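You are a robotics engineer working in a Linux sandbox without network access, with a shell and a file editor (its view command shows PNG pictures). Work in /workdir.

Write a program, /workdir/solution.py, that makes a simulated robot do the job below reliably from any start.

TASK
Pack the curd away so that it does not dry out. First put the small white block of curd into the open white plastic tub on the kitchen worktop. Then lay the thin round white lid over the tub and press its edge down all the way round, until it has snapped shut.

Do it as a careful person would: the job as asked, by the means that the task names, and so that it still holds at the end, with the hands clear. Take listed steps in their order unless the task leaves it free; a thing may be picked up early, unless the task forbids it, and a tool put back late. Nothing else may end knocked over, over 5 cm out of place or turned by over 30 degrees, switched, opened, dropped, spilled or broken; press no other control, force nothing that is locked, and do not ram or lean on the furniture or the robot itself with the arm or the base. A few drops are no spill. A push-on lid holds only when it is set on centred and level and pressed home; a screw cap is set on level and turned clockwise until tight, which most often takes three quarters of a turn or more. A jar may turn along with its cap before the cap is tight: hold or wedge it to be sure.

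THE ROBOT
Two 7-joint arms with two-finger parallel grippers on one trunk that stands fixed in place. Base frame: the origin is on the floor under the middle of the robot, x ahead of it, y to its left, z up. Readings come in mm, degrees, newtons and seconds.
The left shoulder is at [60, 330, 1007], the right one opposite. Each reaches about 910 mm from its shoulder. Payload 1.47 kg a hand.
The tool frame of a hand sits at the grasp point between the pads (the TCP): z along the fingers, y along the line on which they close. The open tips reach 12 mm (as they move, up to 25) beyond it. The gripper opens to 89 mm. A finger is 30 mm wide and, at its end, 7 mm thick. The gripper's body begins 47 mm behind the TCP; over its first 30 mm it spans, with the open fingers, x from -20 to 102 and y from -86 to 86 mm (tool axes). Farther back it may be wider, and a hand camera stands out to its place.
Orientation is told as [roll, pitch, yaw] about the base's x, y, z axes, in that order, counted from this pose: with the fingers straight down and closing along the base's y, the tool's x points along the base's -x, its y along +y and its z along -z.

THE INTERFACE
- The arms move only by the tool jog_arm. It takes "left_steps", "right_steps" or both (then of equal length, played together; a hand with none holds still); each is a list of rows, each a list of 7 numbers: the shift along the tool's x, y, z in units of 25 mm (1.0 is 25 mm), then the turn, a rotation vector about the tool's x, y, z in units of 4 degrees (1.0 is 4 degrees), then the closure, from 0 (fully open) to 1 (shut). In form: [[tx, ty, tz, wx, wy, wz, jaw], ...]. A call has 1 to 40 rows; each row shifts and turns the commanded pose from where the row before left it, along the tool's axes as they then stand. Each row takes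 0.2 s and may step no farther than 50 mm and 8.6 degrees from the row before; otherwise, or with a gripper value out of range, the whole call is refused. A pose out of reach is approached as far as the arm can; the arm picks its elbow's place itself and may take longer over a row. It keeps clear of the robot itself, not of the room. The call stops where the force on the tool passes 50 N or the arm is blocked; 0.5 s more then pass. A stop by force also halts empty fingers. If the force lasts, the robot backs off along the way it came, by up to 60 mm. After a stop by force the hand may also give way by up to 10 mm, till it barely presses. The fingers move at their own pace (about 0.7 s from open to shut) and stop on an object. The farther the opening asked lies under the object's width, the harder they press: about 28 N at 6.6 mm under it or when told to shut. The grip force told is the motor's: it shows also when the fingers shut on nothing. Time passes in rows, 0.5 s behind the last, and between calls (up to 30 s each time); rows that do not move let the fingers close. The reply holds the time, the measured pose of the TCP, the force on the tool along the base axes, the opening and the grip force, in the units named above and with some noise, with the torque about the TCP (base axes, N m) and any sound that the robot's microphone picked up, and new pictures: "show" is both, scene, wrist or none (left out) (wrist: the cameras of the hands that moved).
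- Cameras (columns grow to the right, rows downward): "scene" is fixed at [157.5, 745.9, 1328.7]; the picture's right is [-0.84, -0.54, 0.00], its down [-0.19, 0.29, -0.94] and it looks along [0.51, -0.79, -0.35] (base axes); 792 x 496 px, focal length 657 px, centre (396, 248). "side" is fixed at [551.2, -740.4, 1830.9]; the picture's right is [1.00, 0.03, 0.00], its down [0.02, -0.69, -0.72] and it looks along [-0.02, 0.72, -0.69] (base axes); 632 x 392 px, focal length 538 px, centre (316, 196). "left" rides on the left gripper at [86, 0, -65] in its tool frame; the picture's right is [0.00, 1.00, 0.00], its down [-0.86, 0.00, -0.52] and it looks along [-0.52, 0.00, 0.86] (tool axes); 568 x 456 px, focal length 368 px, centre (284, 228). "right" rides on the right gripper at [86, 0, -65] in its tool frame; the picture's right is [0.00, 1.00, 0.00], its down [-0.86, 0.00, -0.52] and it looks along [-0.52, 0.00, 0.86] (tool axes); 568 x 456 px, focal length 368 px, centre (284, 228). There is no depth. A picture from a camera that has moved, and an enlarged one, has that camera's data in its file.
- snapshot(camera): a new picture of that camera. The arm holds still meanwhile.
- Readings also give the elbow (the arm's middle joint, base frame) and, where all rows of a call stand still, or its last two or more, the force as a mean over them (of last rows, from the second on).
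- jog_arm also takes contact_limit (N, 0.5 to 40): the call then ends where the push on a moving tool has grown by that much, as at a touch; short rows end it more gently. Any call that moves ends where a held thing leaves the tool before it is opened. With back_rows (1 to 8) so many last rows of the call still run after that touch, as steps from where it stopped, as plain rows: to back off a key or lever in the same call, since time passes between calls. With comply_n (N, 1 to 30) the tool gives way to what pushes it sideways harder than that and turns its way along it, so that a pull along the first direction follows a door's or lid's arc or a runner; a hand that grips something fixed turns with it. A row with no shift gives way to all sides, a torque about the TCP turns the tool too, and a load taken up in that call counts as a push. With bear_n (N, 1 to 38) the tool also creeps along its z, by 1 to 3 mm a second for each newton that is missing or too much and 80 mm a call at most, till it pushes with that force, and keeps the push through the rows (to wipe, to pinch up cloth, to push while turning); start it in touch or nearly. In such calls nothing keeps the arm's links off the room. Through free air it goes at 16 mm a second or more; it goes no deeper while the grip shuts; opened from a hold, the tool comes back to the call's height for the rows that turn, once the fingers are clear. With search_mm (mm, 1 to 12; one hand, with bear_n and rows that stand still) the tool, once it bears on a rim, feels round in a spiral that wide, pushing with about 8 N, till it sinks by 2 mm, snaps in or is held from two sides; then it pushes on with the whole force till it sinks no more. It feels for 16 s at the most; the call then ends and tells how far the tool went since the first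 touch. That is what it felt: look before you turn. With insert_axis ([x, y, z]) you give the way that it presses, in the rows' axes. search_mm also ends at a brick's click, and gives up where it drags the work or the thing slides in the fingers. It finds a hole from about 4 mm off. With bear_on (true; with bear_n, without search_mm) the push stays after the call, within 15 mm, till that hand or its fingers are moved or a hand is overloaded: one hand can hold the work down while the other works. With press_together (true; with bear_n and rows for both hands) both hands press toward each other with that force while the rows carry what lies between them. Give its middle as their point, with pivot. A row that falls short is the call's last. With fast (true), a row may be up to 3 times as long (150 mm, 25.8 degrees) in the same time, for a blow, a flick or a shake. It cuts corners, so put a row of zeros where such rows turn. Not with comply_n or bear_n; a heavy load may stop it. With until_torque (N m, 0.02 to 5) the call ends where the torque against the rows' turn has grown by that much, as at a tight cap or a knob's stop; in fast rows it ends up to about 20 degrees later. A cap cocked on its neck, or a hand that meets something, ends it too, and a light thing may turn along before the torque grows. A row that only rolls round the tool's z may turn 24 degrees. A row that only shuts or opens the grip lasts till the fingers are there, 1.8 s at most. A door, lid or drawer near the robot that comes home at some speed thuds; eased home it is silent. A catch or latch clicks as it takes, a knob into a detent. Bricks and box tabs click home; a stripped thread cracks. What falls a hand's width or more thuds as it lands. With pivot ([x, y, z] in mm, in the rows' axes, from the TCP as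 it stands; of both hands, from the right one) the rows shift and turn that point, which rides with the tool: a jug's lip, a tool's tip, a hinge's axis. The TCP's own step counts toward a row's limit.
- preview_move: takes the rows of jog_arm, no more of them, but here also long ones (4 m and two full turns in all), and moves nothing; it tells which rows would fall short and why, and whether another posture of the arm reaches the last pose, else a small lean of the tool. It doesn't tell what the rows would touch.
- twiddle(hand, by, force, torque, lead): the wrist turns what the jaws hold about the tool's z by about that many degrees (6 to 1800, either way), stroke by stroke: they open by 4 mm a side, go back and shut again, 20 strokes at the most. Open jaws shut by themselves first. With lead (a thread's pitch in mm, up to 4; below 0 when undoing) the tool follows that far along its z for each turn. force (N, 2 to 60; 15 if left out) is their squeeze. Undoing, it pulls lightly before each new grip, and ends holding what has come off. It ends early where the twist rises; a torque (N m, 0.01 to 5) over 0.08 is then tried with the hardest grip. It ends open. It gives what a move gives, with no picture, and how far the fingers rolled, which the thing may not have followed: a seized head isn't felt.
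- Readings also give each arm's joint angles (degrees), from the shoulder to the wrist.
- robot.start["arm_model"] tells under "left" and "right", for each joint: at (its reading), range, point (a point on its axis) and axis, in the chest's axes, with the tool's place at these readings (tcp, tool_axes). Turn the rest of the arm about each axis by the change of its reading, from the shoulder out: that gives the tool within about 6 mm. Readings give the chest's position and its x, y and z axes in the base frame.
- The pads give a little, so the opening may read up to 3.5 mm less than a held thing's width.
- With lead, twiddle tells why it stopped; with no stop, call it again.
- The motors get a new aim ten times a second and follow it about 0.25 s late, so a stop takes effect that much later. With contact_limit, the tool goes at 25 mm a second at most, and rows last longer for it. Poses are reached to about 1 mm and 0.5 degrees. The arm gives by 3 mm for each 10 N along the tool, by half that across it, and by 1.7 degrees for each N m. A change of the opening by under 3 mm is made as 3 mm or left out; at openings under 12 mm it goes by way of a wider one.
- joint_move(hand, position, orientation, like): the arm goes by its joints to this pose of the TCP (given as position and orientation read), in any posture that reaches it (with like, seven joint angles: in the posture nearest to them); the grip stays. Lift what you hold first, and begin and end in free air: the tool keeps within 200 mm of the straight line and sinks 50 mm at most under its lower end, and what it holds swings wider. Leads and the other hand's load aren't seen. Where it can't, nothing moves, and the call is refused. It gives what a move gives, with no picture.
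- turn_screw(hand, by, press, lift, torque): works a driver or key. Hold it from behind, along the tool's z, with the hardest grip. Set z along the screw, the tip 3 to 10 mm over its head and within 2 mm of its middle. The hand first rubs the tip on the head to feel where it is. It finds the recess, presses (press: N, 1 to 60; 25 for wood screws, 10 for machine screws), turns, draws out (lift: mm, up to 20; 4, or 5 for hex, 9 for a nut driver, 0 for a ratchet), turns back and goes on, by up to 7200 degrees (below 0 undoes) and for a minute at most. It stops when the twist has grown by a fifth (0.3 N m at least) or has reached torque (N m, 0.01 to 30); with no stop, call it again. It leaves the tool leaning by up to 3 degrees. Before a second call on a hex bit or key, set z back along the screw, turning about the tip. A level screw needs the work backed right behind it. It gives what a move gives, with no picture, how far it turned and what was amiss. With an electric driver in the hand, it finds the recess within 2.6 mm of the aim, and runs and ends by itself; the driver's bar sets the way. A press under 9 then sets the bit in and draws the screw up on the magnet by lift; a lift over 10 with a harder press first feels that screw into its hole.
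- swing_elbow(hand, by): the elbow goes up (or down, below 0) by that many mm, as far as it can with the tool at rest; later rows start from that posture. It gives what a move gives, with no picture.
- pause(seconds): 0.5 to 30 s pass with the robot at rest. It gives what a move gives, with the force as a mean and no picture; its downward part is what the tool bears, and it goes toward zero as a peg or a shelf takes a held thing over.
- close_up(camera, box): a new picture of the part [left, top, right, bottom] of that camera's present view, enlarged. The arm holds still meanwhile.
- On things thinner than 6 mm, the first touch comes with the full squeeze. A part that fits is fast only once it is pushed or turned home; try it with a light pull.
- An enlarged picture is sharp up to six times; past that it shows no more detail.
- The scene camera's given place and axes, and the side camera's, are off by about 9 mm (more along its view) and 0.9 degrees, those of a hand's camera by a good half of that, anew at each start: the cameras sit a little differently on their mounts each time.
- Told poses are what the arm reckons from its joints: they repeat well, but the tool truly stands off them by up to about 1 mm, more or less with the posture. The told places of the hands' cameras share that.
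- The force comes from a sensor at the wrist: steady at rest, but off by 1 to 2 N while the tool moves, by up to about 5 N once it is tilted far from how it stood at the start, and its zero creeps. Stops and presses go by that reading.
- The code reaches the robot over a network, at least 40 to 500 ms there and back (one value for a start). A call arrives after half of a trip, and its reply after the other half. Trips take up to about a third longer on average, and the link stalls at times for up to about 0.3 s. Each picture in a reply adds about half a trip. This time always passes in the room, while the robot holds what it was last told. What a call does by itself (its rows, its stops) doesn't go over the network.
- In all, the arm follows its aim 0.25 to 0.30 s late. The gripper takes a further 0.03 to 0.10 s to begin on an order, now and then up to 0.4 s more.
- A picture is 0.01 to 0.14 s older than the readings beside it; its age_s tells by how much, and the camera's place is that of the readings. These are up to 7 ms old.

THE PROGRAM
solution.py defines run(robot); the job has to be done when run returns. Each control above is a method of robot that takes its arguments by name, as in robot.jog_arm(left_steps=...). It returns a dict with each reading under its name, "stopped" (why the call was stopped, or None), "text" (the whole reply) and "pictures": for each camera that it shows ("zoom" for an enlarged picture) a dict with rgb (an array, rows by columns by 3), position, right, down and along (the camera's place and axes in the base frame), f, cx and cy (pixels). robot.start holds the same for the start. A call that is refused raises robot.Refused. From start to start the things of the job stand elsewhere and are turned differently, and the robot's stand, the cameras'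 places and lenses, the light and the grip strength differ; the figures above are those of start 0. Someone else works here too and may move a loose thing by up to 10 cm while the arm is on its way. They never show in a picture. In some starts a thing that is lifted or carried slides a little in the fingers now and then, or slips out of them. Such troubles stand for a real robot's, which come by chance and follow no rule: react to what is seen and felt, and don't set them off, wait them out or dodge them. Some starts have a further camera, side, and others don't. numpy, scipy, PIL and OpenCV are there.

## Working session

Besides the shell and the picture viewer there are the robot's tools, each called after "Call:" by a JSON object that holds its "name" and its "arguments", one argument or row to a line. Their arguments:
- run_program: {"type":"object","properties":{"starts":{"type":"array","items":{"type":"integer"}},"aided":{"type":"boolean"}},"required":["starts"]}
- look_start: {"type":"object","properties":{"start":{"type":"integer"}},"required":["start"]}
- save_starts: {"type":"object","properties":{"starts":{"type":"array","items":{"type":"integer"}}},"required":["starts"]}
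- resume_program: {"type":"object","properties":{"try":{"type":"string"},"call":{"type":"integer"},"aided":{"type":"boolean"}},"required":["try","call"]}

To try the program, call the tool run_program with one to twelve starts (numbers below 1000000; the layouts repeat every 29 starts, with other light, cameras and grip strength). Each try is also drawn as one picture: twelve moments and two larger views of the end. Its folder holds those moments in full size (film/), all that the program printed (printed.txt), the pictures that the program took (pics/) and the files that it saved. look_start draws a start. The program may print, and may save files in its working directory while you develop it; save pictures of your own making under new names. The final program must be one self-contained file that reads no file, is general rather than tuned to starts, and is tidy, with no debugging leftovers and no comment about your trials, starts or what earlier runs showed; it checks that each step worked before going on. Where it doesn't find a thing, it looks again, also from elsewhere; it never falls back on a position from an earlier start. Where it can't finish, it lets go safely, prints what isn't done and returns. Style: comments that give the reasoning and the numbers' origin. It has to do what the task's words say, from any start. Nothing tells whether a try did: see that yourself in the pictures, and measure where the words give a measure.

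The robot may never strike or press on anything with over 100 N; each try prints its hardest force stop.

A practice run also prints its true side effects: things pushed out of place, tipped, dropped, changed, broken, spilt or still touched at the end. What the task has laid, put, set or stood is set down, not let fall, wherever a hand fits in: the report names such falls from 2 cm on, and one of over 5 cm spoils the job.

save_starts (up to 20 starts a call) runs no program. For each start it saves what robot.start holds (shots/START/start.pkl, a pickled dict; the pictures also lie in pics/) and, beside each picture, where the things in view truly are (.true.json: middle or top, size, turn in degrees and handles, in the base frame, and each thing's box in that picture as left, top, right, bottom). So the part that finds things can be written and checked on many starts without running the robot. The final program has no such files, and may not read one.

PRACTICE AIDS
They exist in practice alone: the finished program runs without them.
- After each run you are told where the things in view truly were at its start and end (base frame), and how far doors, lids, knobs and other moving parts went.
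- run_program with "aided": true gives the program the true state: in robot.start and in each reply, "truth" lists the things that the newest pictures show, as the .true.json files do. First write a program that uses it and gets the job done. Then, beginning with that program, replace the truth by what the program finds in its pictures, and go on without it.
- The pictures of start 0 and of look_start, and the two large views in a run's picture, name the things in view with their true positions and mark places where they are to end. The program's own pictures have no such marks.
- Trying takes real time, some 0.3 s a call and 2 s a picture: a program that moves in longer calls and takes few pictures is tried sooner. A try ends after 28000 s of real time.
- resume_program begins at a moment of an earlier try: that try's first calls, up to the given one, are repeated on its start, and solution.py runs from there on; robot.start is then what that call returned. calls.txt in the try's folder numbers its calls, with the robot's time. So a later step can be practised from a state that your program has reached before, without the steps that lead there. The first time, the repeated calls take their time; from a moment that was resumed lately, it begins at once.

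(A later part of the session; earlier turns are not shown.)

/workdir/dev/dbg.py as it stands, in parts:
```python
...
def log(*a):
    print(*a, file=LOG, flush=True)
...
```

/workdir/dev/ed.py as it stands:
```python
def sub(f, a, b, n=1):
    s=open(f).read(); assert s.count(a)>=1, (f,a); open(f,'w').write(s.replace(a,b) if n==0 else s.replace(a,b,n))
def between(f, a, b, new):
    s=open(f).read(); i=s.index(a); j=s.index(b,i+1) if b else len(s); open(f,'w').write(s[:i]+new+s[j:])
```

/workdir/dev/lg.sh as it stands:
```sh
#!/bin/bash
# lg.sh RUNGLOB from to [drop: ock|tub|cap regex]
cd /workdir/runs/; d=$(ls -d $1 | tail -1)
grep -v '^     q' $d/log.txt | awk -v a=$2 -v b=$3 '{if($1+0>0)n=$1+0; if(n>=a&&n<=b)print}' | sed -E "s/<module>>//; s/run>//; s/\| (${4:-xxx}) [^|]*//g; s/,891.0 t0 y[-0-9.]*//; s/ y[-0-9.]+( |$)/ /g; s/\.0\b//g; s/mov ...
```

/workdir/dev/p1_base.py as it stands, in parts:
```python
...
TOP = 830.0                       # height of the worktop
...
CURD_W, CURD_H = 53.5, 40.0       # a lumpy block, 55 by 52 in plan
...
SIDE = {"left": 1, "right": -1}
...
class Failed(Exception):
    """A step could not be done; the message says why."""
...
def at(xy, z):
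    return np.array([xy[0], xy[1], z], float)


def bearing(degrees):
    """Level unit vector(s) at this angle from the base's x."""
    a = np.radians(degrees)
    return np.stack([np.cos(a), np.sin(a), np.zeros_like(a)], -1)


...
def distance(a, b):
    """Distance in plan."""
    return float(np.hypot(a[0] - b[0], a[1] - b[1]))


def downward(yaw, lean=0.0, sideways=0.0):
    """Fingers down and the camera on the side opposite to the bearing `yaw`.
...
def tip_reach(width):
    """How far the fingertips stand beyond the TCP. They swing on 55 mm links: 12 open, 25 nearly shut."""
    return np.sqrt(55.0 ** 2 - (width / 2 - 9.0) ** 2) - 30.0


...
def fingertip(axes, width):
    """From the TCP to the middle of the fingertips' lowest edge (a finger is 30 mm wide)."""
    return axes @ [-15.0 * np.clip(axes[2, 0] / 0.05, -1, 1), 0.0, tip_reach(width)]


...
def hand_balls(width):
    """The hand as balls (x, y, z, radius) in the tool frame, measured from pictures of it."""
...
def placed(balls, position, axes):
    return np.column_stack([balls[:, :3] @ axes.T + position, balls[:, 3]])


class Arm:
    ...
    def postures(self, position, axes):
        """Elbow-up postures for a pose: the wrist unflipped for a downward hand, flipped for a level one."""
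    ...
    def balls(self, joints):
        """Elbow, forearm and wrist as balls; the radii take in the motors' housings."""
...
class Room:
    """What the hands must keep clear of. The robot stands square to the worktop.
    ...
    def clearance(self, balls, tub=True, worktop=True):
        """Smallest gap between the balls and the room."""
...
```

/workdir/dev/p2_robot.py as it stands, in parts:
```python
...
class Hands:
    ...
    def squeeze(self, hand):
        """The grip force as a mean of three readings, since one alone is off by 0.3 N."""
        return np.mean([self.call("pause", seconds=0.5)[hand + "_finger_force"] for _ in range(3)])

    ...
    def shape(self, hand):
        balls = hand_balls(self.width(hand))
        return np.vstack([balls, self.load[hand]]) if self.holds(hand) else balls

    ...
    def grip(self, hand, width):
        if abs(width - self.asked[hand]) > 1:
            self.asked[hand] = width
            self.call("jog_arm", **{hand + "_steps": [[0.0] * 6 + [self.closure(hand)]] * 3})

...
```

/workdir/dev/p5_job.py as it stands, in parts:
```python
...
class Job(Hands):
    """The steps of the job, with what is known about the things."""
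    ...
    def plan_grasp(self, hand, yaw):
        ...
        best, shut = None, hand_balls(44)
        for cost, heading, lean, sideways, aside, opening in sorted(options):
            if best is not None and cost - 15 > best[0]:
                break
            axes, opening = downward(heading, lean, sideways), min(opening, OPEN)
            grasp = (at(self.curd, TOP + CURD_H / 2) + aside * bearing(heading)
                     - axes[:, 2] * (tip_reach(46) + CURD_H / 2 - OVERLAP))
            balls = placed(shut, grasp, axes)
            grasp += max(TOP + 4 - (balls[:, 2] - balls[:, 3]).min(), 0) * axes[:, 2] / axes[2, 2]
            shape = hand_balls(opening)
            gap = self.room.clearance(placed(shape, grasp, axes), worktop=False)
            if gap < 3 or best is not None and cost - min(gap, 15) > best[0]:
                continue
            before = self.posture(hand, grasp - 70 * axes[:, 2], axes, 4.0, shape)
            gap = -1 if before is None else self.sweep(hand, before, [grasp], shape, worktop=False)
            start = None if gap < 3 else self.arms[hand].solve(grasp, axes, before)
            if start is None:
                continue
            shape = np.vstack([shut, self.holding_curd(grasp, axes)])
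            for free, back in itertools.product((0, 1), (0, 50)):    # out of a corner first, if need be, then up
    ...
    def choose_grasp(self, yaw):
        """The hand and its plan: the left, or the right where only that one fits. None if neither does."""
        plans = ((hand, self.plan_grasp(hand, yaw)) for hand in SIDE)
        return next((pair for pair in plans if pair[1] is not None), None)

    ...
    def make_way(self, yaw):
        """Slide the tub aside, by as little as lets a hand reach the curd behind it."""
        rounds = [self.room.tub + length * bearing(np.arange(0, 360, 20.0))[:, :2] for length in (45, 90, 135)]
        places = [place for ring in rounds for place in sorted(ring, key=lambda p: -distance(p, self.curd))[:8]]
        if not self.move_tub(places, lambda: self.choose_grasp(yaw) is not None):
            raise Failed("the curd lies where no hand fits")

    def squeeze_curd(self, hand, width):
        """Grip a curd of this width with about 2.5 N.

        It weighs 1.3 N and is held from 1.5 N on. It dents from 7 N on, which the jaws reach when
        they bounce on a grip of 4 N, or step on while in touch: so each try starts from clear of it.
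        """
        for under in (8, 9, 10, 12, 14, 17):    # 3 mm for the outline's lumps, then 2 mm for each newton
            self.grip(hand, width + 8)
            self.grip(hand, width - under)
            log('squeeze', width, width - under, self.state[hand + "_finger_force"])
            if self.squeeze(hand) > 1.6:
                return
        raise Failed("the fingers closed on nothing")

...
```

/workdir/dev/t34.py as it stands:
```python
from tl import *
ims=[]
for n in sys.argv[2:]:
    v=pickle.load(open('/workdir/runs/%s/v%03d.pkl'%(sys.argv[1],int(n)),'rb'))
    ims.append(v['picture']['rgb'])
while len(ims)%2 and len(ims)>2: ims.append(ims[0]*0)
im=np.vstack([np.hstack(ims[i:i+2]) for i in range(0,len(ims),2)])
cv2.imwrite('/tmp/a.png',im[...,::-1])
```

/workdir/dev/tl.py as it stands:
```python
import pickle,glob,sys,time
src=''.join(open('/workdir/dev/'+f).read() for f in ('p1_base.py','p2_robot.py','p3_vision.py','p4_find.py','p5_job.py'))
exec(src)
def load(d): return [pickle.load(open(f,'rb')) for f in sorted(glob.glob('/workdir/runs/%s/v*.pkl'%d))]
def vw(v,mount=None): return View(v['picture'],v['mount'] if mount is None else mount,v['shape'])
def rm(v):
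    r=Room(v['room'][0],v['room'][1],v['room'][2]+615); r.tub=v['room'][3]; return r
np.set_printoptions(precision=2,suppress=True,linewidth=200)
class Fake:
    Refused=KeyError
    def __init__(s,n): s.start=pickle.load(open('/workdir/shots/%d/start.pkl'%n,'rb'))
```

```bash
cd /workdir/dev; for s in 1020 1021 1024; do echo "-- $s"; grep -E 'picture|FAILED|^squeeze' ../runs/065_start$s/log.txt | awk '$1+0>26 || /FAILED/' | head -${N:-16} | sed -E 's/\| cap [^|]*//; s/\| tub [^|]*//; s/\.0\b//g; s/ F [-0-9.,]+ w [0-9.]+ ff [0-9.]+//; s/([0-9])\.[0-9]+/\1/g; s/[a-z_]+>([a-z_]+)>picture/\1/' | cut -c1-100; done; python3 t34.py 065_start1020 37 39
```

```text
-- 1020
28 look l t41 p 744,91,1092 o -0,39,179  | ock 820,85,850 t0 y-23 
32 take_curd l t47 p 794,74,906 o -10,-23,49  | ock 888,91,850 t0 y-17 
FAILED the curd is no longer where it was
35 look l t52 p 541,46,1132 o 0,31,149  | ock 888,91,850 t0 y-17 
37 look l t53 p 745,85,1092 o 0,39,180  | ock 888,91,850 t0 y-17 
40 look l t57 p 722,91,1040 o -0,63,180  | ock 888,91,850 t0 y-17 
FAILED the curd lies where no hand fits
42 look l t61 p 541,46,1131 o 0,31,149  | ock 888,91,850 t0 y-17 
44 look l t64 p 722,91,1040 o -0,63,-180  | ock 888,91,850 t0 y-17 
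FAILED the curd lies where no hand fits
46 look l t69 p 540,46,1131 o 0,31,149  | ock 888,91,850 t0 y-17 
48 look l t72 p 723,90,1040 o 0,63,-179  | ock 888,91,850 t0 y-17 
FAILED the curd lies where no hand fits
50 look l t77 p 541,46,1131 o -0,31,149  | ock 888,91,850 t0 y-17 
52 look l t80 p 723,90,1041 o 0,63,179  | ock 888,91,850 t0 y-17 
FAILED the curd lies where no hand fits
-- 1021
31 take_curd l t52 p 689,294,910 o -0,-8,3  | ock 741,235,850 t0 y100 
FAILED the curd is no longer where it was
35 look l t60 p 645,140,1131 o 0,31,162  | ock 741,235,850 t0 y100 
37 look l t62 p 658,297,1029 o 0,31,177  | ock 741,235,850 t0 y100 
39 look l t65 p 698,243,1030 o 0,31,172  | ock 741,235,850 t0 y100 
43 take_curd l t71 p 691,276,907 o 0,-47,-42  | ock 741,235,850 t0 y100 
FAILED the curd is no longer where it was
46 look l t76 p 645,141,1131 o -0,31,162  | ock 741,235,850 t0 y100 
48 look l t78 p 698,240,1029 o 0,31,172  | ock 741,235,850 t0 y100 
52 take_curd l t84 p 691,276,906 o 0,-47,-41  | ock 741,235,850 t0 y100 
FAILED the fingers closed on nothing
88 look l t138 p 646,141,1131 o 0,31,162  | ock 741,233,850 t0 y100 
90 look l t139 p 698,240,1030 o -0,31,171  | ock 741,233,850 t0 y100 
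94 take_curd l t146 p 691,275,906 o -0,-48,-41  | ock 741,233,850 t0 y100 
FAILED the fingers closed on nothing
130 look l t199 p 646,141,1132 o 0,31,162  | ock 740,231,850 t0 y100 
-- 1024
31 take_curd l t58 p 754,15,904 o 11,-31,17  | ock 709,-8,850 t0 y-168 
FAILED the curd is no longer where it was
35 look l t65 p 567,94,1131 o -0,31,155  | ock 709,-8,850 t0 y-168 
37 look l t68 p 726,43,1022 o -0,39,179  | ock 709,-8,850 t0 y-168 
39 look l t72 p 674,10,1029 o 0,31,152  | ock 709,-8,850 t0 y-168 
43 take_curd l t78 p 699,-7,910 o -9,0,90  | ock 709,-8,850 t0 y-168 
FAILED what the left hand held slipped out
59 look l t106 p 568,94,1131 o 0,31,155  | ock 661,9,850 t0 y163 
61 look l t108 p 674,10,1029 o -0,30,152  | ock 661,9,850 t0 y163 
63 look l t110 p 627,27,1030 o -0,31,152  | ock 661,9,850 t0 y163 
65 look l t112 p 674,10,1130 o 0,31,152  | ock 661,9,850 t0 y163 
67 look l t114 p 628,26,1029 o 0,31,152  | ock 661,9,850 t0 y163 
69 look l t117 p 626,211,1119 o -0,31,168  | ock 661,9,850 t0 y163 
71 look l t120 p 629,55,1120 o 0,31,154  | ock 661,9,850 t0 y163 
73 look l t122 p 633,-108,1119 o 0,31,142  | ock 661,9,850 t0 y163 
75 look l t125 p 626,25,1030 o -0,31,151  | ock 661,9,850 t0 y163 Traceback (most recent call last):
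  File "/workdir/dev/t34.py", line 4, in <module>
    v=pickle.load(open('/workdir/runs/%s/v%03d.pkl'%(sys.argv[1],int(n)),'rb'))
                  ~~~~^^^^^^^^^^^^^^^^^^^^^^^^^^^^^^^^^^^^^^^^^^^^^^^^^^^^^^^^
FileNotFoundError: [Errno 2] No such file or directory: '/workdir/runs/065_start1020/v039.pkl'
```

```bash
cd /workdir/dev; cat > t35.py <<'E'
from tl import *
ims=[]
for a in sys.argv[1:]:
    r,n=a.split(':'); r=sorted(glob.glob('/workdir/runs/*'+r))[-1]
    v=pickle.load(open('%s/v%03d.pkl'%(r,int(n)),'rb'))
    im=v['picture']['rgb'].copy(); cv2.putText(im,a,(5,20),0,.6,(255,255,0),2); ims.append(im)
k=3 if len(ims)>4 else 2
while len(ims)%k and len(ims)>k: ims.append(ims[0]*0)
im=np.vstack([np.hstack(ims[i:i+k]) for i in range(0,len(ims),k)])
if im.shape[1]>1400: im=cv2.resize(im,None,fx=.8,fy=.8,interpolation=cv2.INTER_AREA)
cv2.imwrite('/tmp/a.png',im[...,::-1])
E
cat tl.py; python3 t35.py 1020:37 1020:40 1021:39 1021:43 1024:61 1024:63
```

```text
import pickle,glob,sys,time
src=''.join(open('/workdir/dev/'+f).read() for f in ('p1_base.py','p2_robot.py','p3_vision.py','p4_find.py','p5_job.py'))
exec(src)
def load(d): return [pickle.load(open(f,'rb')) for f in sorted(glob.glob('/workdir/runs/%s/v*.pkl'%d))]
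def vw(v,mount=None): return View(v['picture'],v['mount'] if mount is None else mount,v['shape'])
def rm(v):
    r=Room(v['room'][0],v['room'][1],v['room'][2]+615); r.tub=v['room'][3]; return r
np.set_printoptions(precision=2,suppress=True,linewidth=200)
class Fake:
    Refused=KeyError
    def __init__(s,n): s.start=pickle.load(open('/workdir/shots/%d/start.pkl'%n,'rb'))
```

View /tmp/a.png

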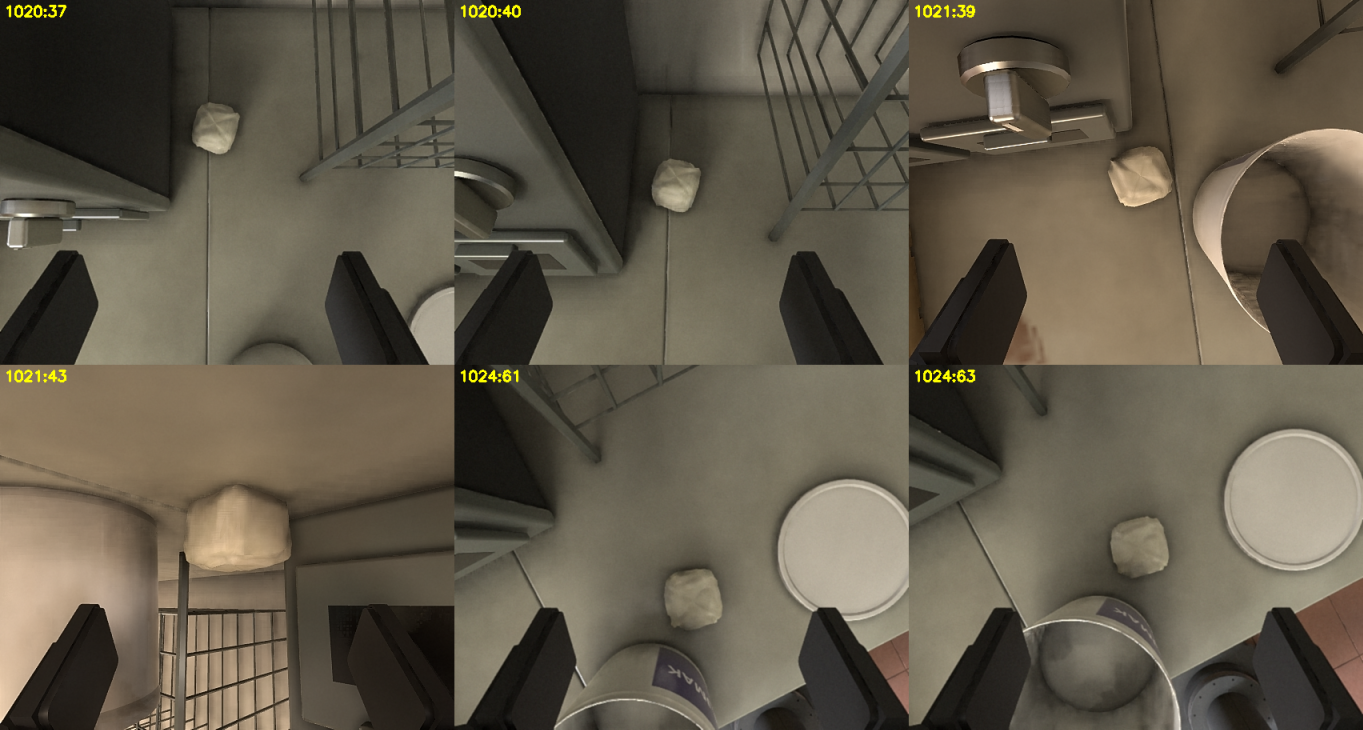

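```bash
cd /workdir/dev; ./lg.sh 065_start1021 50 87 'cap|tub' | sed -E 's/[a-z_]+>[a-z_]+>//; s/([0-9]\.[0-9])[0-9]+/\1/g' | cut -c1-125; grep curd_is_at ../runs/065_start1021/log.txt | head -3; cat t27.py | head -30; cat t32.py; echo ----; cat t33.py
```

```text
50 transfer l t83 p 679,287.4,922 o 0.1,-47.9,-42.4 F 0,0.2,0.3 w 88.8 ff 0.1  | ock 741,235,850 t0 
51 take_curd>mv l t84 p 691,276.4,906.8 o 0.1,-47.9,-41.9 F -0.1,0.3,0.2 w 88.8 ff 0  | ock 741,235,850 t0 
52 picture l t84 p 691,276.4,906.8 o 0.1,-47.9,-41.9 F -0.1,0.3,0.2 w 88.8 ff 0  | ock 741,235,850 t0 
curd_is_at [-0.1 -0.0  0.0] 36
53 line l t88 p 717.9,252.5,874.7 o 0.1,-47.9,-41.9 F -0.2,0.1,0.2 w 88.8 ff 0  | ock 741,235,850 t0 
54 grip l t90 p 717.9,252.4,875.2 o -0.1,-48.3,-41.8 F -0.3,0.1,0.2 w 74.1 ff 0  | ock 741,235,850 t0 
55 grip l t92 p 717.9,252.4,875.2 o -0.1,-48.3,-41.7 F -0.2,0.2,0.2 w 58 ff 0.1  | ock 741,235,850 t0 
squeeze 66.0 58.0 0.1
59 grip l t97 p 717.9,252.4,875.2 o -0.1,-48.3,-41.7 F -0.2,0.3,0.3 w 74.1 ff 0  | ock 741,235,850 t0 
60 grip l t98 p 717.9,252.5,875.2 o -0.1,-48.3,-41.7 F -0.2,0.1,0.2 w 56.8 ff 0.1  | ock 741,235,850 t0 
squeeze 66.0 57.0 0.1
64 grip l t104 p 717.9,252.4,875.2 o -0.1,-48.3,-41.7 F -0.2,0.2,0.3 w 74.1 ff 0.2  | ock 741,235,850 t0 
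65 grip l t105 p 717.9,252.5,875.2 o -0.1,-48.3,-41.8 F -0.2,0.1,0.2 w 56 ff 0.1  | ock 741,235,850 t0 
squeeze 66.0 56.0 0.1
69 grip l t110 p 717.9,252.4,875.2 o -0.1,-48.3,-41.8 F -0.1,0.2,0.2 w 74.1 ff 0.1  | ock 741,235,850 t0 
70 grip l t112 p 717.9,252.4,875.2 o -0.1,-48.3,-41.7 F -0.2,0.1,0.3 w 54 ff 0  | ock 741,235,850 t0 
squeeze 66.0 54.0 0
74 grip l t117 p 717.9,252.4,875.2 o -0.1,-48.3,-41.7 F -0.1,0.2,0.3 w 74.1 ff 0  | ock 741,235,850 t0 
75 grip l t119 p 718,252.6,875.2 o -0.1,-48.3,-41.8 F 0.1,0.3,0.5 w 51.9 ff 0.1  | ock 741,235,850 t0 
squeeze 66.0 52.0 0.1
79 grip l t124 p 717.9,252.6,875.2 o -0.1,-48.3,-41.8 F -0.2,0.1,0.2 w 74.1 ff 0  | ock 741,235,850 t0 
80 grip l t126 p 718,252.8,875.4 o 0,-48.3,-41.8 F 0.1,0.6,0.7 w 49.1 ff 0.6  | ock 741,234,850 t0 
squeeze 66.0 49.0 0.6
FAILED the fingers closed on nothing
84 line l t131 p 679,287.8,921.8 o -0.1,-48.3,-41.7 F -0.1,0,0.1 w 48.9 ff 0  | ock 741,233,850 t0 
85 transfer l t132 p 654.8,286.4,991.9 o -0.1,-48.3,-41.8 F -0.1,0.3,0.1 w 48.9 ff 0  | ock 741,233,850 t0 
86 transfer l t136 p 646.4,141.8,1131.2 o 0,31.3,162.1 F -0.2,0.1,0.2 w 48.9 ff 0.1  | ock 741,233,850 t0 
87 grip l t138 p 646.4,141.8,1131.1 o 0,31.3,162.1 F -0.2,0.2,0 w 88.8 ff 0  | ock 741,233,850 t0 
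curd_is_at [-0.35 -0.01  0.03] 36
curd_is_at [-0.17 -0.06  0.08] 36
curd_is_at [-0.16 -0.06  0.07] 36
from tl import *
import tl,re
tl.log=lambda *a: None
def lastq(run,hand,upto):
    q=None;h=None
    for l in open('/workdir/runs/%s/log.txt'%run):
        m=re.match(r'(\d+) \S+ ([lr]) t',l)
        if m:
            if int(m[1])>upto: break
            h=m[2]
        if l.startswith('     q') and h==hand[0]: q=np.array(l.split()[1].split(','),float)
    return q
def job(run,n):
    v=pickle.load(open('/workdir/runs/%s/v%03d.pkl'%(run,n),'rb'))
    j=Job(Fake(int(run.split('start')[1]))); j.room=rm(v); j.lid=v['lid']; j.curd=v['curd']
    return j,v
if __name__=='__main__':
    j,v=job('043_start15',32); print(v['room'],j.curd)
    q=lastq('043_start15','left',32); j.state['left_joint angles']=q; j.state['left_gripper_width']=82
    yaw=find_curd(vw(v),j.room,j.lid)[1]
    h,plan=j.choose_grasp(yaw); print(h,plan[0],q,plan[1],plan[2],plan[3][:,2])
    print(np.round([j.gap(h,x) for x in np.linspace(q,plan[1],25)]))
    vs=load('043_start20'); v=vs[-1]; print(v['room'])
from tl import *
log=lambda *a:None
old=find_curd
THR=0.12
C=pickle.load(open('C.pkl','rb'))
res=[]
import warnings; warnings.simplefilter('ignore')
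for o in C[int(sys.argv[1])::int(sys.argv[2])]:
    v=pickle.load(open(o['f'],'rb')); view=vw(v,o['mount'])
    r=Room(o['room'][0],o['room'][1],o['room'][2]+615); r.tub=o['tub']
    pts=o['c']+30*bearing(np.arange(0,360,30.)); vis=np.isfinite(view.sample(pts[None])[0,:,0]).mean()
    xs=np.arange(o['c'][0]-30,o['c'][0]+31,3.); ys=np.arange(o['c'][1]-30,o['c'][1]+31,3.)
    hid=silhouette(view,850,xs,ys,[(r.tub,TUB_FOOT_R,TOP),(r.tub,TUB_R,RIM)]).mean()
    ALL=[]
    t=time.time(); a=None; t1=time.time(); b=find_curd(view,r,o['lid']); t2=time.time()
    e=lambda f: None if f is None else distance(f[0],o['c'])
    res.append(dict(f=o['f'],vis=vis,hid=hid,a=e(a),b=e(b),all=[(s,f[2],e(f),f[4],f[5]) for s,f in ALL],t=(t1-t,t2-t1),off=distance(view.on_plane(view.centre,850),o['c'])))
pickle.dump(res,open('R%s.pkl'%sys.argv[1],'wb'))
----
import pickle,numpy as np
R=pickle.load(open('R0.pkl','rb'))+pickle.load(open('R1.pkl','rb'))
for name,sel in (('full',lambda r:r['vis']==1 and r['hid']<0.02),('part',lambda r:r['vis']>0.4 and r['hid']<0.5 and not(r['vis']==1 and r['hid']<0.02)),('hidden',lambda r:not(r['vis']>0.4 and r['hid']<0.5)),('close',lambda r:r['off']<30 and r['hid']<0.02)):
    S=[r for r in R if sel(r)]
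    for k in 'b':
        e=np.array([np.nan if r[k] is None else r[k] for r in S])
        print(name,k,len(S),'none',np.isnan(e).sum(),'false',(e>25).sum(),'err50/95/max',np.round(np.nanpercentile(e[e<=25],[50,95,100]),1) if (e<=25).any() else '')
print(np.mean([r['t'] for r in R],0))
for r in R:
    if (r['vis']==1 and r['hid']<0.02 and (r['b'] is None or r['b']>12)) or (r['b'] or 0)>25: print(r['f'][14:],round(r['vis'],2),round(r['hid'],2),r['a'] and round(r['a']),r['b'] and round(r['b']),np.round(r['all'],2).tolist())
```

```bash
cd /workdir/dev; cat > t36.py <<'E'
# layouts table + observed moves of the curd
from tl import *
import re,os
L={}; moves=[]
for d in sorted(glob.glob('/workdir/runs/0[456]*')):
    if not os.path.exists(d+'/log.txt') or int(d.split('/')[-1][:3]) not in (43,44,56,60,61,62,65): continue
    n=int(d.split('start')[1])%29
    fs=sorted(glob.glob(d+'/v*.pkl'))
    v=[x for x in (pickle.load(open(f,'rb')) for f in fs[8:16]) if x['mount'].any() and x['hand']=='left']
    if not v: continue
    v=v[0]; first=None
    for l in open(d+'/log.txt'):
        m=re.search(r'ock ([-0-9.]+),([-0-9.]+),([0-9.]+) t\d+ y([-0-9.]+)',l)
        if 'squeeze' in l: break
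        if m:
            c=np.array(m.groups(),float)
            if first is None: first=c
            last=c
    r=rm(v); L[n]=dict(room=v['room'],lid=v['lid'],curd=first)
    if distance(first,last)>20:
        moves.append((n,round(distance(first,last)),round(r.clearance(np.array([[*last[:2],850,0]]),tub=False,worktop=False)),round(distance(last,r.tub)),round(last[0]-r.edge)))
pickle.dump(L,open('LAY.pkl','wb')); print(len(L)); print(moves)
for n in sorted(L): o=L[n]; e,c,end,t=o['room']; print(n,'e%.0f crate%.0f alley %.0f..%.0f'%(e,c,end+615-113,c-243),'curd',o['curd'][:2].astype(int),'tub',t.astype(int),end=' | ')
E
python3 t36.py; nproc
```

```text
29
[(13, 68, 101, 217, 94), (11, 52, 103, 181, 144), (12, 85, 118, 188, 128), (8, 77, 42, 261, 90), (17, 92, 63, 248, 184), (19, 58, 72, 158, 100), (22, 77, 133, 171, 92), (25, 76, 67, 265, 110), (17, 99, 125, 279, 114), (21, 56, 48, 251, 59), (23, 86, 136, 124, 110), (24, 69, 42, 334, 108), (1, 59, 83, 193, 164), (4, 97, 83, 257, 85), (5, 68, 50, 316, 364), (6, 72, 34, 121, 217), (8, 94, 87, 229, 59), (9, 97, 106, 132, 184)]
0 e525 crate474 alley 85..231 curd [677 315] tub [628  72] | 1 e524 crate388 alley -14..145 curd [745 194] tub [644  -8] | 2 e525 crate412 alley 37..169 curd [569 349] tub [642  53] | 3 e575 crate378 alley 86..135 curd [619 267] tub [652 119] | 4 e522 crate498 alley 89..255 curd [648 327] tub [604 158] | 5 e524 crate384 alley -14..141 curd [820  85] tub [577  32] | 6 e524 crate474 alley 86..231 curd [701 295] tub [685 126] | 7 e524 crate446 alley 38..203 curd [662 349] tub [618  53] | 8 e524 crate402 alley 38..159 curd [677 315] tub [663 100] | 9 e525 crate332 alley 38..89 curd [791  43] tub [605  74] | 10 e573 crate272 alley -109..29 curd [734 174] tub [742 -58] | 11 e524 crate342 alley -12..99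 curd [654 239] tub [597  21] | 12 e525 crate452 alley 86..209 curd [585 365] tub [670 126] | 13 e526 crate430 alley -12..187 curd [557 356] tub [657 115] | 14 e522 crate270 alley -12..27 curd [628 113] tub [619 -29] | 15 e525 crate400 alley -10..157 curd [791  89] tub [636  79] | 16 e575 crate414 alley -14..171 curd [712 261] tub [702  23] | 17 e524 crate438 alley 36..195 curd [719 370] tub [674  36] | 18 e522 crate432 alley 87..189 curd [740 283] tub [608 155] | 19 e524 crate394 alley 87..151 curd [682 324] tub [668 157] | 20 e574 crate496 alley 88..253 curd [707 321] tub [820 147] | 21 e524 crate336 alley 38..93 curd [638 276] tub [638  43] | 22 e525 crate320 alley -65..77 curd [604 265] tub [673  25] | 23 e525 crate478 alley 88..235 curd [554 315] tub [642 161] | 24 e526 crate382 alley 38..139 curd [695 307] tub [714  15] | 25 e575 crate372 alley -13..129 curd [749 269] tub [730  38] | 26 e524 crate456 alley 87..213 curd [628 374] tub [641 142] | 27 e573 crate436 alley 87..193 curd [699 347] tub [666 146] | 28 e525 crate468 alley 36..225 curd [742 340] tub [661 203] | 2
```

```bash
cd /workdir/dev; cat > /tmp/x.py <<'E'
from ed import *
sub('p5_job.py','''            grasp += max(TOP + 4 - (balls[:, 2] - balls[:, 3]).min(), 0) * axes[:, 2] / axes[2, 2]
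            shape = hand_balls(opening)
            gap = self.room.clearance(placed(shape, grasp, axes), worktop=False)
            if gap < 3 or best''','''            short = max(TOP + 4 - (balls[:, 2] - balls[:, 3]).min(), 0) / -axes[2, 2]    # to stay off the worktop
            grasp -= short * axes[:, 2]
            shape = hand_balls(opening)
            gap = self.room.clearance(placed(shape, grasp, axes), worktop=False)
            if short > 6 or gap < 3 or best''')
between('p5_job.py','        for under in (8, 9','        raise Failed("the fingers closed on nothing")','''        asked = width - 8    # 3 mm for the outline's lumps, then 2 mm for each newton
        while asked > CURD_W - 14:    # a curd taken askew turns square to the fingers and gets narrower
            self.grip(hand, width + 8)
            self.grip(hand, asked)
            force = self.squeeze(hand)
            log('squeeze', width, asked, force)
            if force > 1.6:
                return
            asked -= 1.5 * (2.2 - force)
''')
E
PYTHONPATH=. python3 /tmp/x.py; cat > t37.py <<'E'
# planner coverage for moved curds: t37.py part
from tl import *
import tl
tl.log=lambda *a:None
L=pickle.load(open('LAY.pkl','rb'))
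def mk(n,c=None):
    o=L[n]; j=Job(Fake(n)); e,cr,end,t=o['room']; j.room=Room(e,cr,end+615); j.room.tub=t.copy(); j.lid=o['lid']; j.curd=c
    return j
def samples():
    rng=np.random.default_rng(1); S=[]
    for n in range(29):
        j=mk(n); k=0
        while k<14:
            c=L[n]['curd'][:2]+rng.uniform(50,100)*bearing(rng.uniform(0,360))[:2]
            if j.room.clearance(np.array([[*c,850,0]]),tub=False,worktop=False)<30 or distance(c,j.room.tub)<102 or c[0]-j.room.edge<45: continue
            S.append((n,c,rng.uniform(0,90))); k+=1
    return S
if __name__=='__main__':
    R=[]
    for i,(n,c,yaw) in enumerate(samples()):
        if i%2!=int(sys.argv[1]): continue
        j=mk(n,c); t=time.time(); ch=j.choose_grasp(yaw); how='direct'; info=None
        if ch is None:
            sl=[]; j.slide_tub=lambda by: sl.append(by)
            try: j.make_way(yaw); how='tub%.0f'%np.linalg.norm(sl[0])
            except Failed: how='NONE'
        else:
            ax=ch[1][3]; info=(ch[0],round(np.degrees(np.arccos(-ax[2,2]))),round(((np.degrees(np.arctan2(ax[1,1],ax[0,1]))-yaw+45)%90)-45))
        R.append((i,n,c,yaw,how,info,time.time()-t)); pickle.dump(R,open('P%s.pkl'%sys.argv[1],'wb'))
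E
ls ../shots | wc -l; export OMP_NUM_THREADS=1 OPENBLAS_NUM_THREADS=1; (timeout 560 python3 t37.py 0 & timeout 560 python3 t37.py 1; wait); cat > t38.py <<'E'
from t37 import *
from collections import Counter
R=sorted(pickle.load(open('P0.pkl','rb'))+pickle.load(open('P1.pkl','rb')),key=lambda r:r[0])
print(len(R),Counter(r[4] for r in R),'time',np.percentile([r[6] for r in R],[50,90,100]))
print('lean',sorted(Counter(r[5][1]//8*8 for r in R if r[5]).items()),'askew',sorted(Counter(abs(r[5][2])//6*6 for r in R if r[5]).items()),Counter(r[5][0] for r in R if r[5]))
for r in R:
    if r[4]=='NONE':
        e,cr,end,t=L[r[1]]['room']; print(r[0],'L',r[1],'x-e %.0f'%(r[2][0]-e),'y-stereo %.0f'%(r[2][1]-cr+240),'y-rack %.0f'%(r[2][1]-end-502),'x %.0f'%r[2][0],'t%.0f'%r[6],end=' | ')
E
python3 t38.py
```

```text
29
69 Counter({'direct': 66, 'NONE': 2, 'tub45': 1}) time [0.13 0.32 4.35]
lean [(0, 39), (8, 12), (16, 10), (24, 5)] askew [(0, 55), (12, 7), (24, 4)] Counter({'left': 66})
80 L 5 x-e 351 y-stereo -71 y-rack 88 x 875 t2 | 82 L 5 x-e 365 y-stereo -64 y-rack 94 x 889 t2 | /workdir/dev/t37.py:28: RuntimeWarning: invalid value encountered in arccos
  ax=ch[1][3]; info=(ch[0],round(np.degrees(np.arccos(-ax[2,2]))),round(((np.degrees(np.arctan2(ax[1,1],ax[0,1]))-yaw+45)%90)-45))
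Traceback (most recent call last):
  File "/workdir/dev/t37.py", line 28, in <module>
    ax=ch[1][3]; info=(ch[0],round(np.degrees(np.arccos(-ax[2,2]))),round(((np.degrees(np.arctan2(ax[1,1],ax[0,1]))-yaw+45)%90)-45))
                             ~~~~~^^^^^^^^^^^^^^^^^^^^^^^^^^^^^^^^^
ValueError: cannot convert float NaN to integer
/workdir/dev/t37.py:28: RuntimeWarning: invalid value encountered in arccos
  ax=ch[1][3]; info=(ch[0],round(np.degrees(np.arccos(-ax[2,2]))),round(((np.degrees(np.arctan2(ax[1,1],ax[0,1]))-yaw+45)%90)-45))
Traceback (most recent call last):
  File "/workdir/dev/t37.py", line 28, in <module>
    ax=ch[1][3]; info=(ch[0],round(np.degrees(np.arccos(-ax[2,2]))),round(((np.degrees(np.arctan2(ax[1,1],ax[0,1]))-yaw+45)%90)-45))
                             ~~~~~^^^^^^^^^^^^^^^^^^^^^^^^^^^^^^^^^
ValueError: cannot convert float NaN to integer
```

```bash
cd /workdir/dev; sed -i 's/np.arccos(-ax\[2,2\])/np.arccos(min(-ax[2,2],1))/' t37.py; export OMP_NUM_THREADS=1 OPENBLAS_NUM_THREADS=1; (timeout 560 python3 t37.py 0 & timeout 560 python3 t37.py 1; wait); python3 t38.py
```

```text
406 Counter({'direct': 392, 'tub45': 8, 'NONE': 4, 'tub90': 2}) time [ 0.12  0.5  32.52]
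lean [(0, 201), (8, 62), (16, 82), (24, 32), (32, 7), (40, 7), (48, 1)] askew [(0, 320), (12, 41), (24, 22), (36, 9)] Counter({'left': 388, 'right': 4})
80 L 5 x-e 351 y-stereo -71 y-rack 88 x 875 t2 | 82 L 5 x-e 365 y-stereo -64 y-rack 94 x 889 t2 | 214 L 15 x-e 350 y-stereo -46 y-rack 124 x 875 t23 | 222 L 15 x-e 342 y-stereo -86 y-rack 84 x 867 t33 | 
```

```bash
cd /workdir/dev; cat > t39.py <<'E'
from t37 import *
S=samples(); cases=[S[i] for i in (80,82,214,222)]+[(5,np.array([888,91.]),73),(5,np.array([915,85.]),20),(15,np.array([890,110.]),20),(9,np.array([860,62.]),20)]
for n,c,yaw in cases:
    j=mk(n,c); out=[]
    for kind in ('grasp','rake','top'):
        res=[]
        if kind=='grasp':
            opts=[(h,l,s,CURD_W+0.45*abs(((h-yaw+45)%90)-45)+12) for h in range(0,360,10) for l in range(-72,73,8) for s in (-20,-10,0,10,20)]
        else: opts=[(h,l,s,w) for h in range(0,360,15) for l in range(-64,65,8) for s in (-20,-10,0,10,20) for w in (0.,)]
        for h,l,s,w in opts:
            axes=downward(h,l,s); shape=hand_balls(w)
            if kind=='grasp': pos=at(c,850)-axes[:,2]*(tip_reach(46)-10)
            elif kind=='rake':
                if abs(l)>40: continue
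                pos=at(c+[55,0],TOP+18)-axes[:,2]*tip_reach(w)
            else: pos=at(c,870)-fingertip(axes,w)
            b=placed(shape,pos,axes)
            if (b[:,2]-b[:,3]).min()<TOP-1: continue
            g=j.room.clearance(b,worktop=False)
            if g<2: continue
            res.append((g,h,l,s,w,pos,axes))
        res.sort(key=lambda r:-r[0]); ok=[]
        for g,h,l,s,w,pos,axes in res[:150]:
            for hand in SIDE:
                for q in j.arms[hand].postures(pos,axes):
                    gg=j.room.clearance(j.arms[hand].balls(q))
                    if gg>2: ok.append((round(min(g,gg)),hand[0],h,l,s))
        out.append('%s hand-only %d ok %d %s'%(kind,len(res),len(ok),sorted(ok)[::-1][:2]))
    print(n,c.round(),' | '.join(out))
E
OMP_NUM_THREADS=1 timeout 550 python3 t39.py
```

```text
5 [875.  73.] grasp hand-only 29 ok 0 [] | rake hand-only 182 ok 0 [] | top hand-only 284 ok 26 [(21, 'l', 345, 40, 20), (15, 'l', 30, 40, -20)]
5 [889.  80.] grasp hand-only 25 ok 0 [] | rake hand-only 168 ok 0 [] | top hand-only 269 ok 10 [(10, 'l', 345, 48, 20), (10, 'l', 0, 48, 10)]
15 [875. 114.] grasp hand-only 13 ok 0 [] | rake hand-only 122 ok 0 [] | top hand-only 193 ok 7 [(12, 'l', 45, 48, -20), (10, 'l', 195, -48, -10)]
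15 [867.  74.] grasp hand-only 106 ok 2 [(5, 'l', 340, 32, 10), (3, 'l', 160, -32, -10)] | rake hand-only 265 ok 0 [] | top hand-only 370 ok 13 [(24, 'l', 330, 32, 20), (24, 'l', 30, 32, -20)]
5 [888.  91.] grasp hand-only 2 ok 0 [] | rake hand-only 122 ok 0 [] | top hand-only 188 ok 11 [(10, 'l', 345, 40, 20), (10, 'l', 165, -40, -20)]
5 [915.  85.] grasp hand-only 8 ok 0 [] | rake hand-only 136 ok 0 [] | top hand-only 205 ok 2 [(6, 'l', 165, -56, -20), (3, 'l', 15, 56, -10)]
15 [890. 110.] grasp hand-only 33 ok 0 [] | rake hand-only 160 ok 0 [] | top hand-only 239 ok 3 [(9, 'l', 30, 48, -10), (7, 'l', 345, 40, 20)]
9 [860.  62.] grasp hand-only 0 ok 0 [] | rake hand-only 0 ok 0 [] | top hand-only 0 ok 0 []
```

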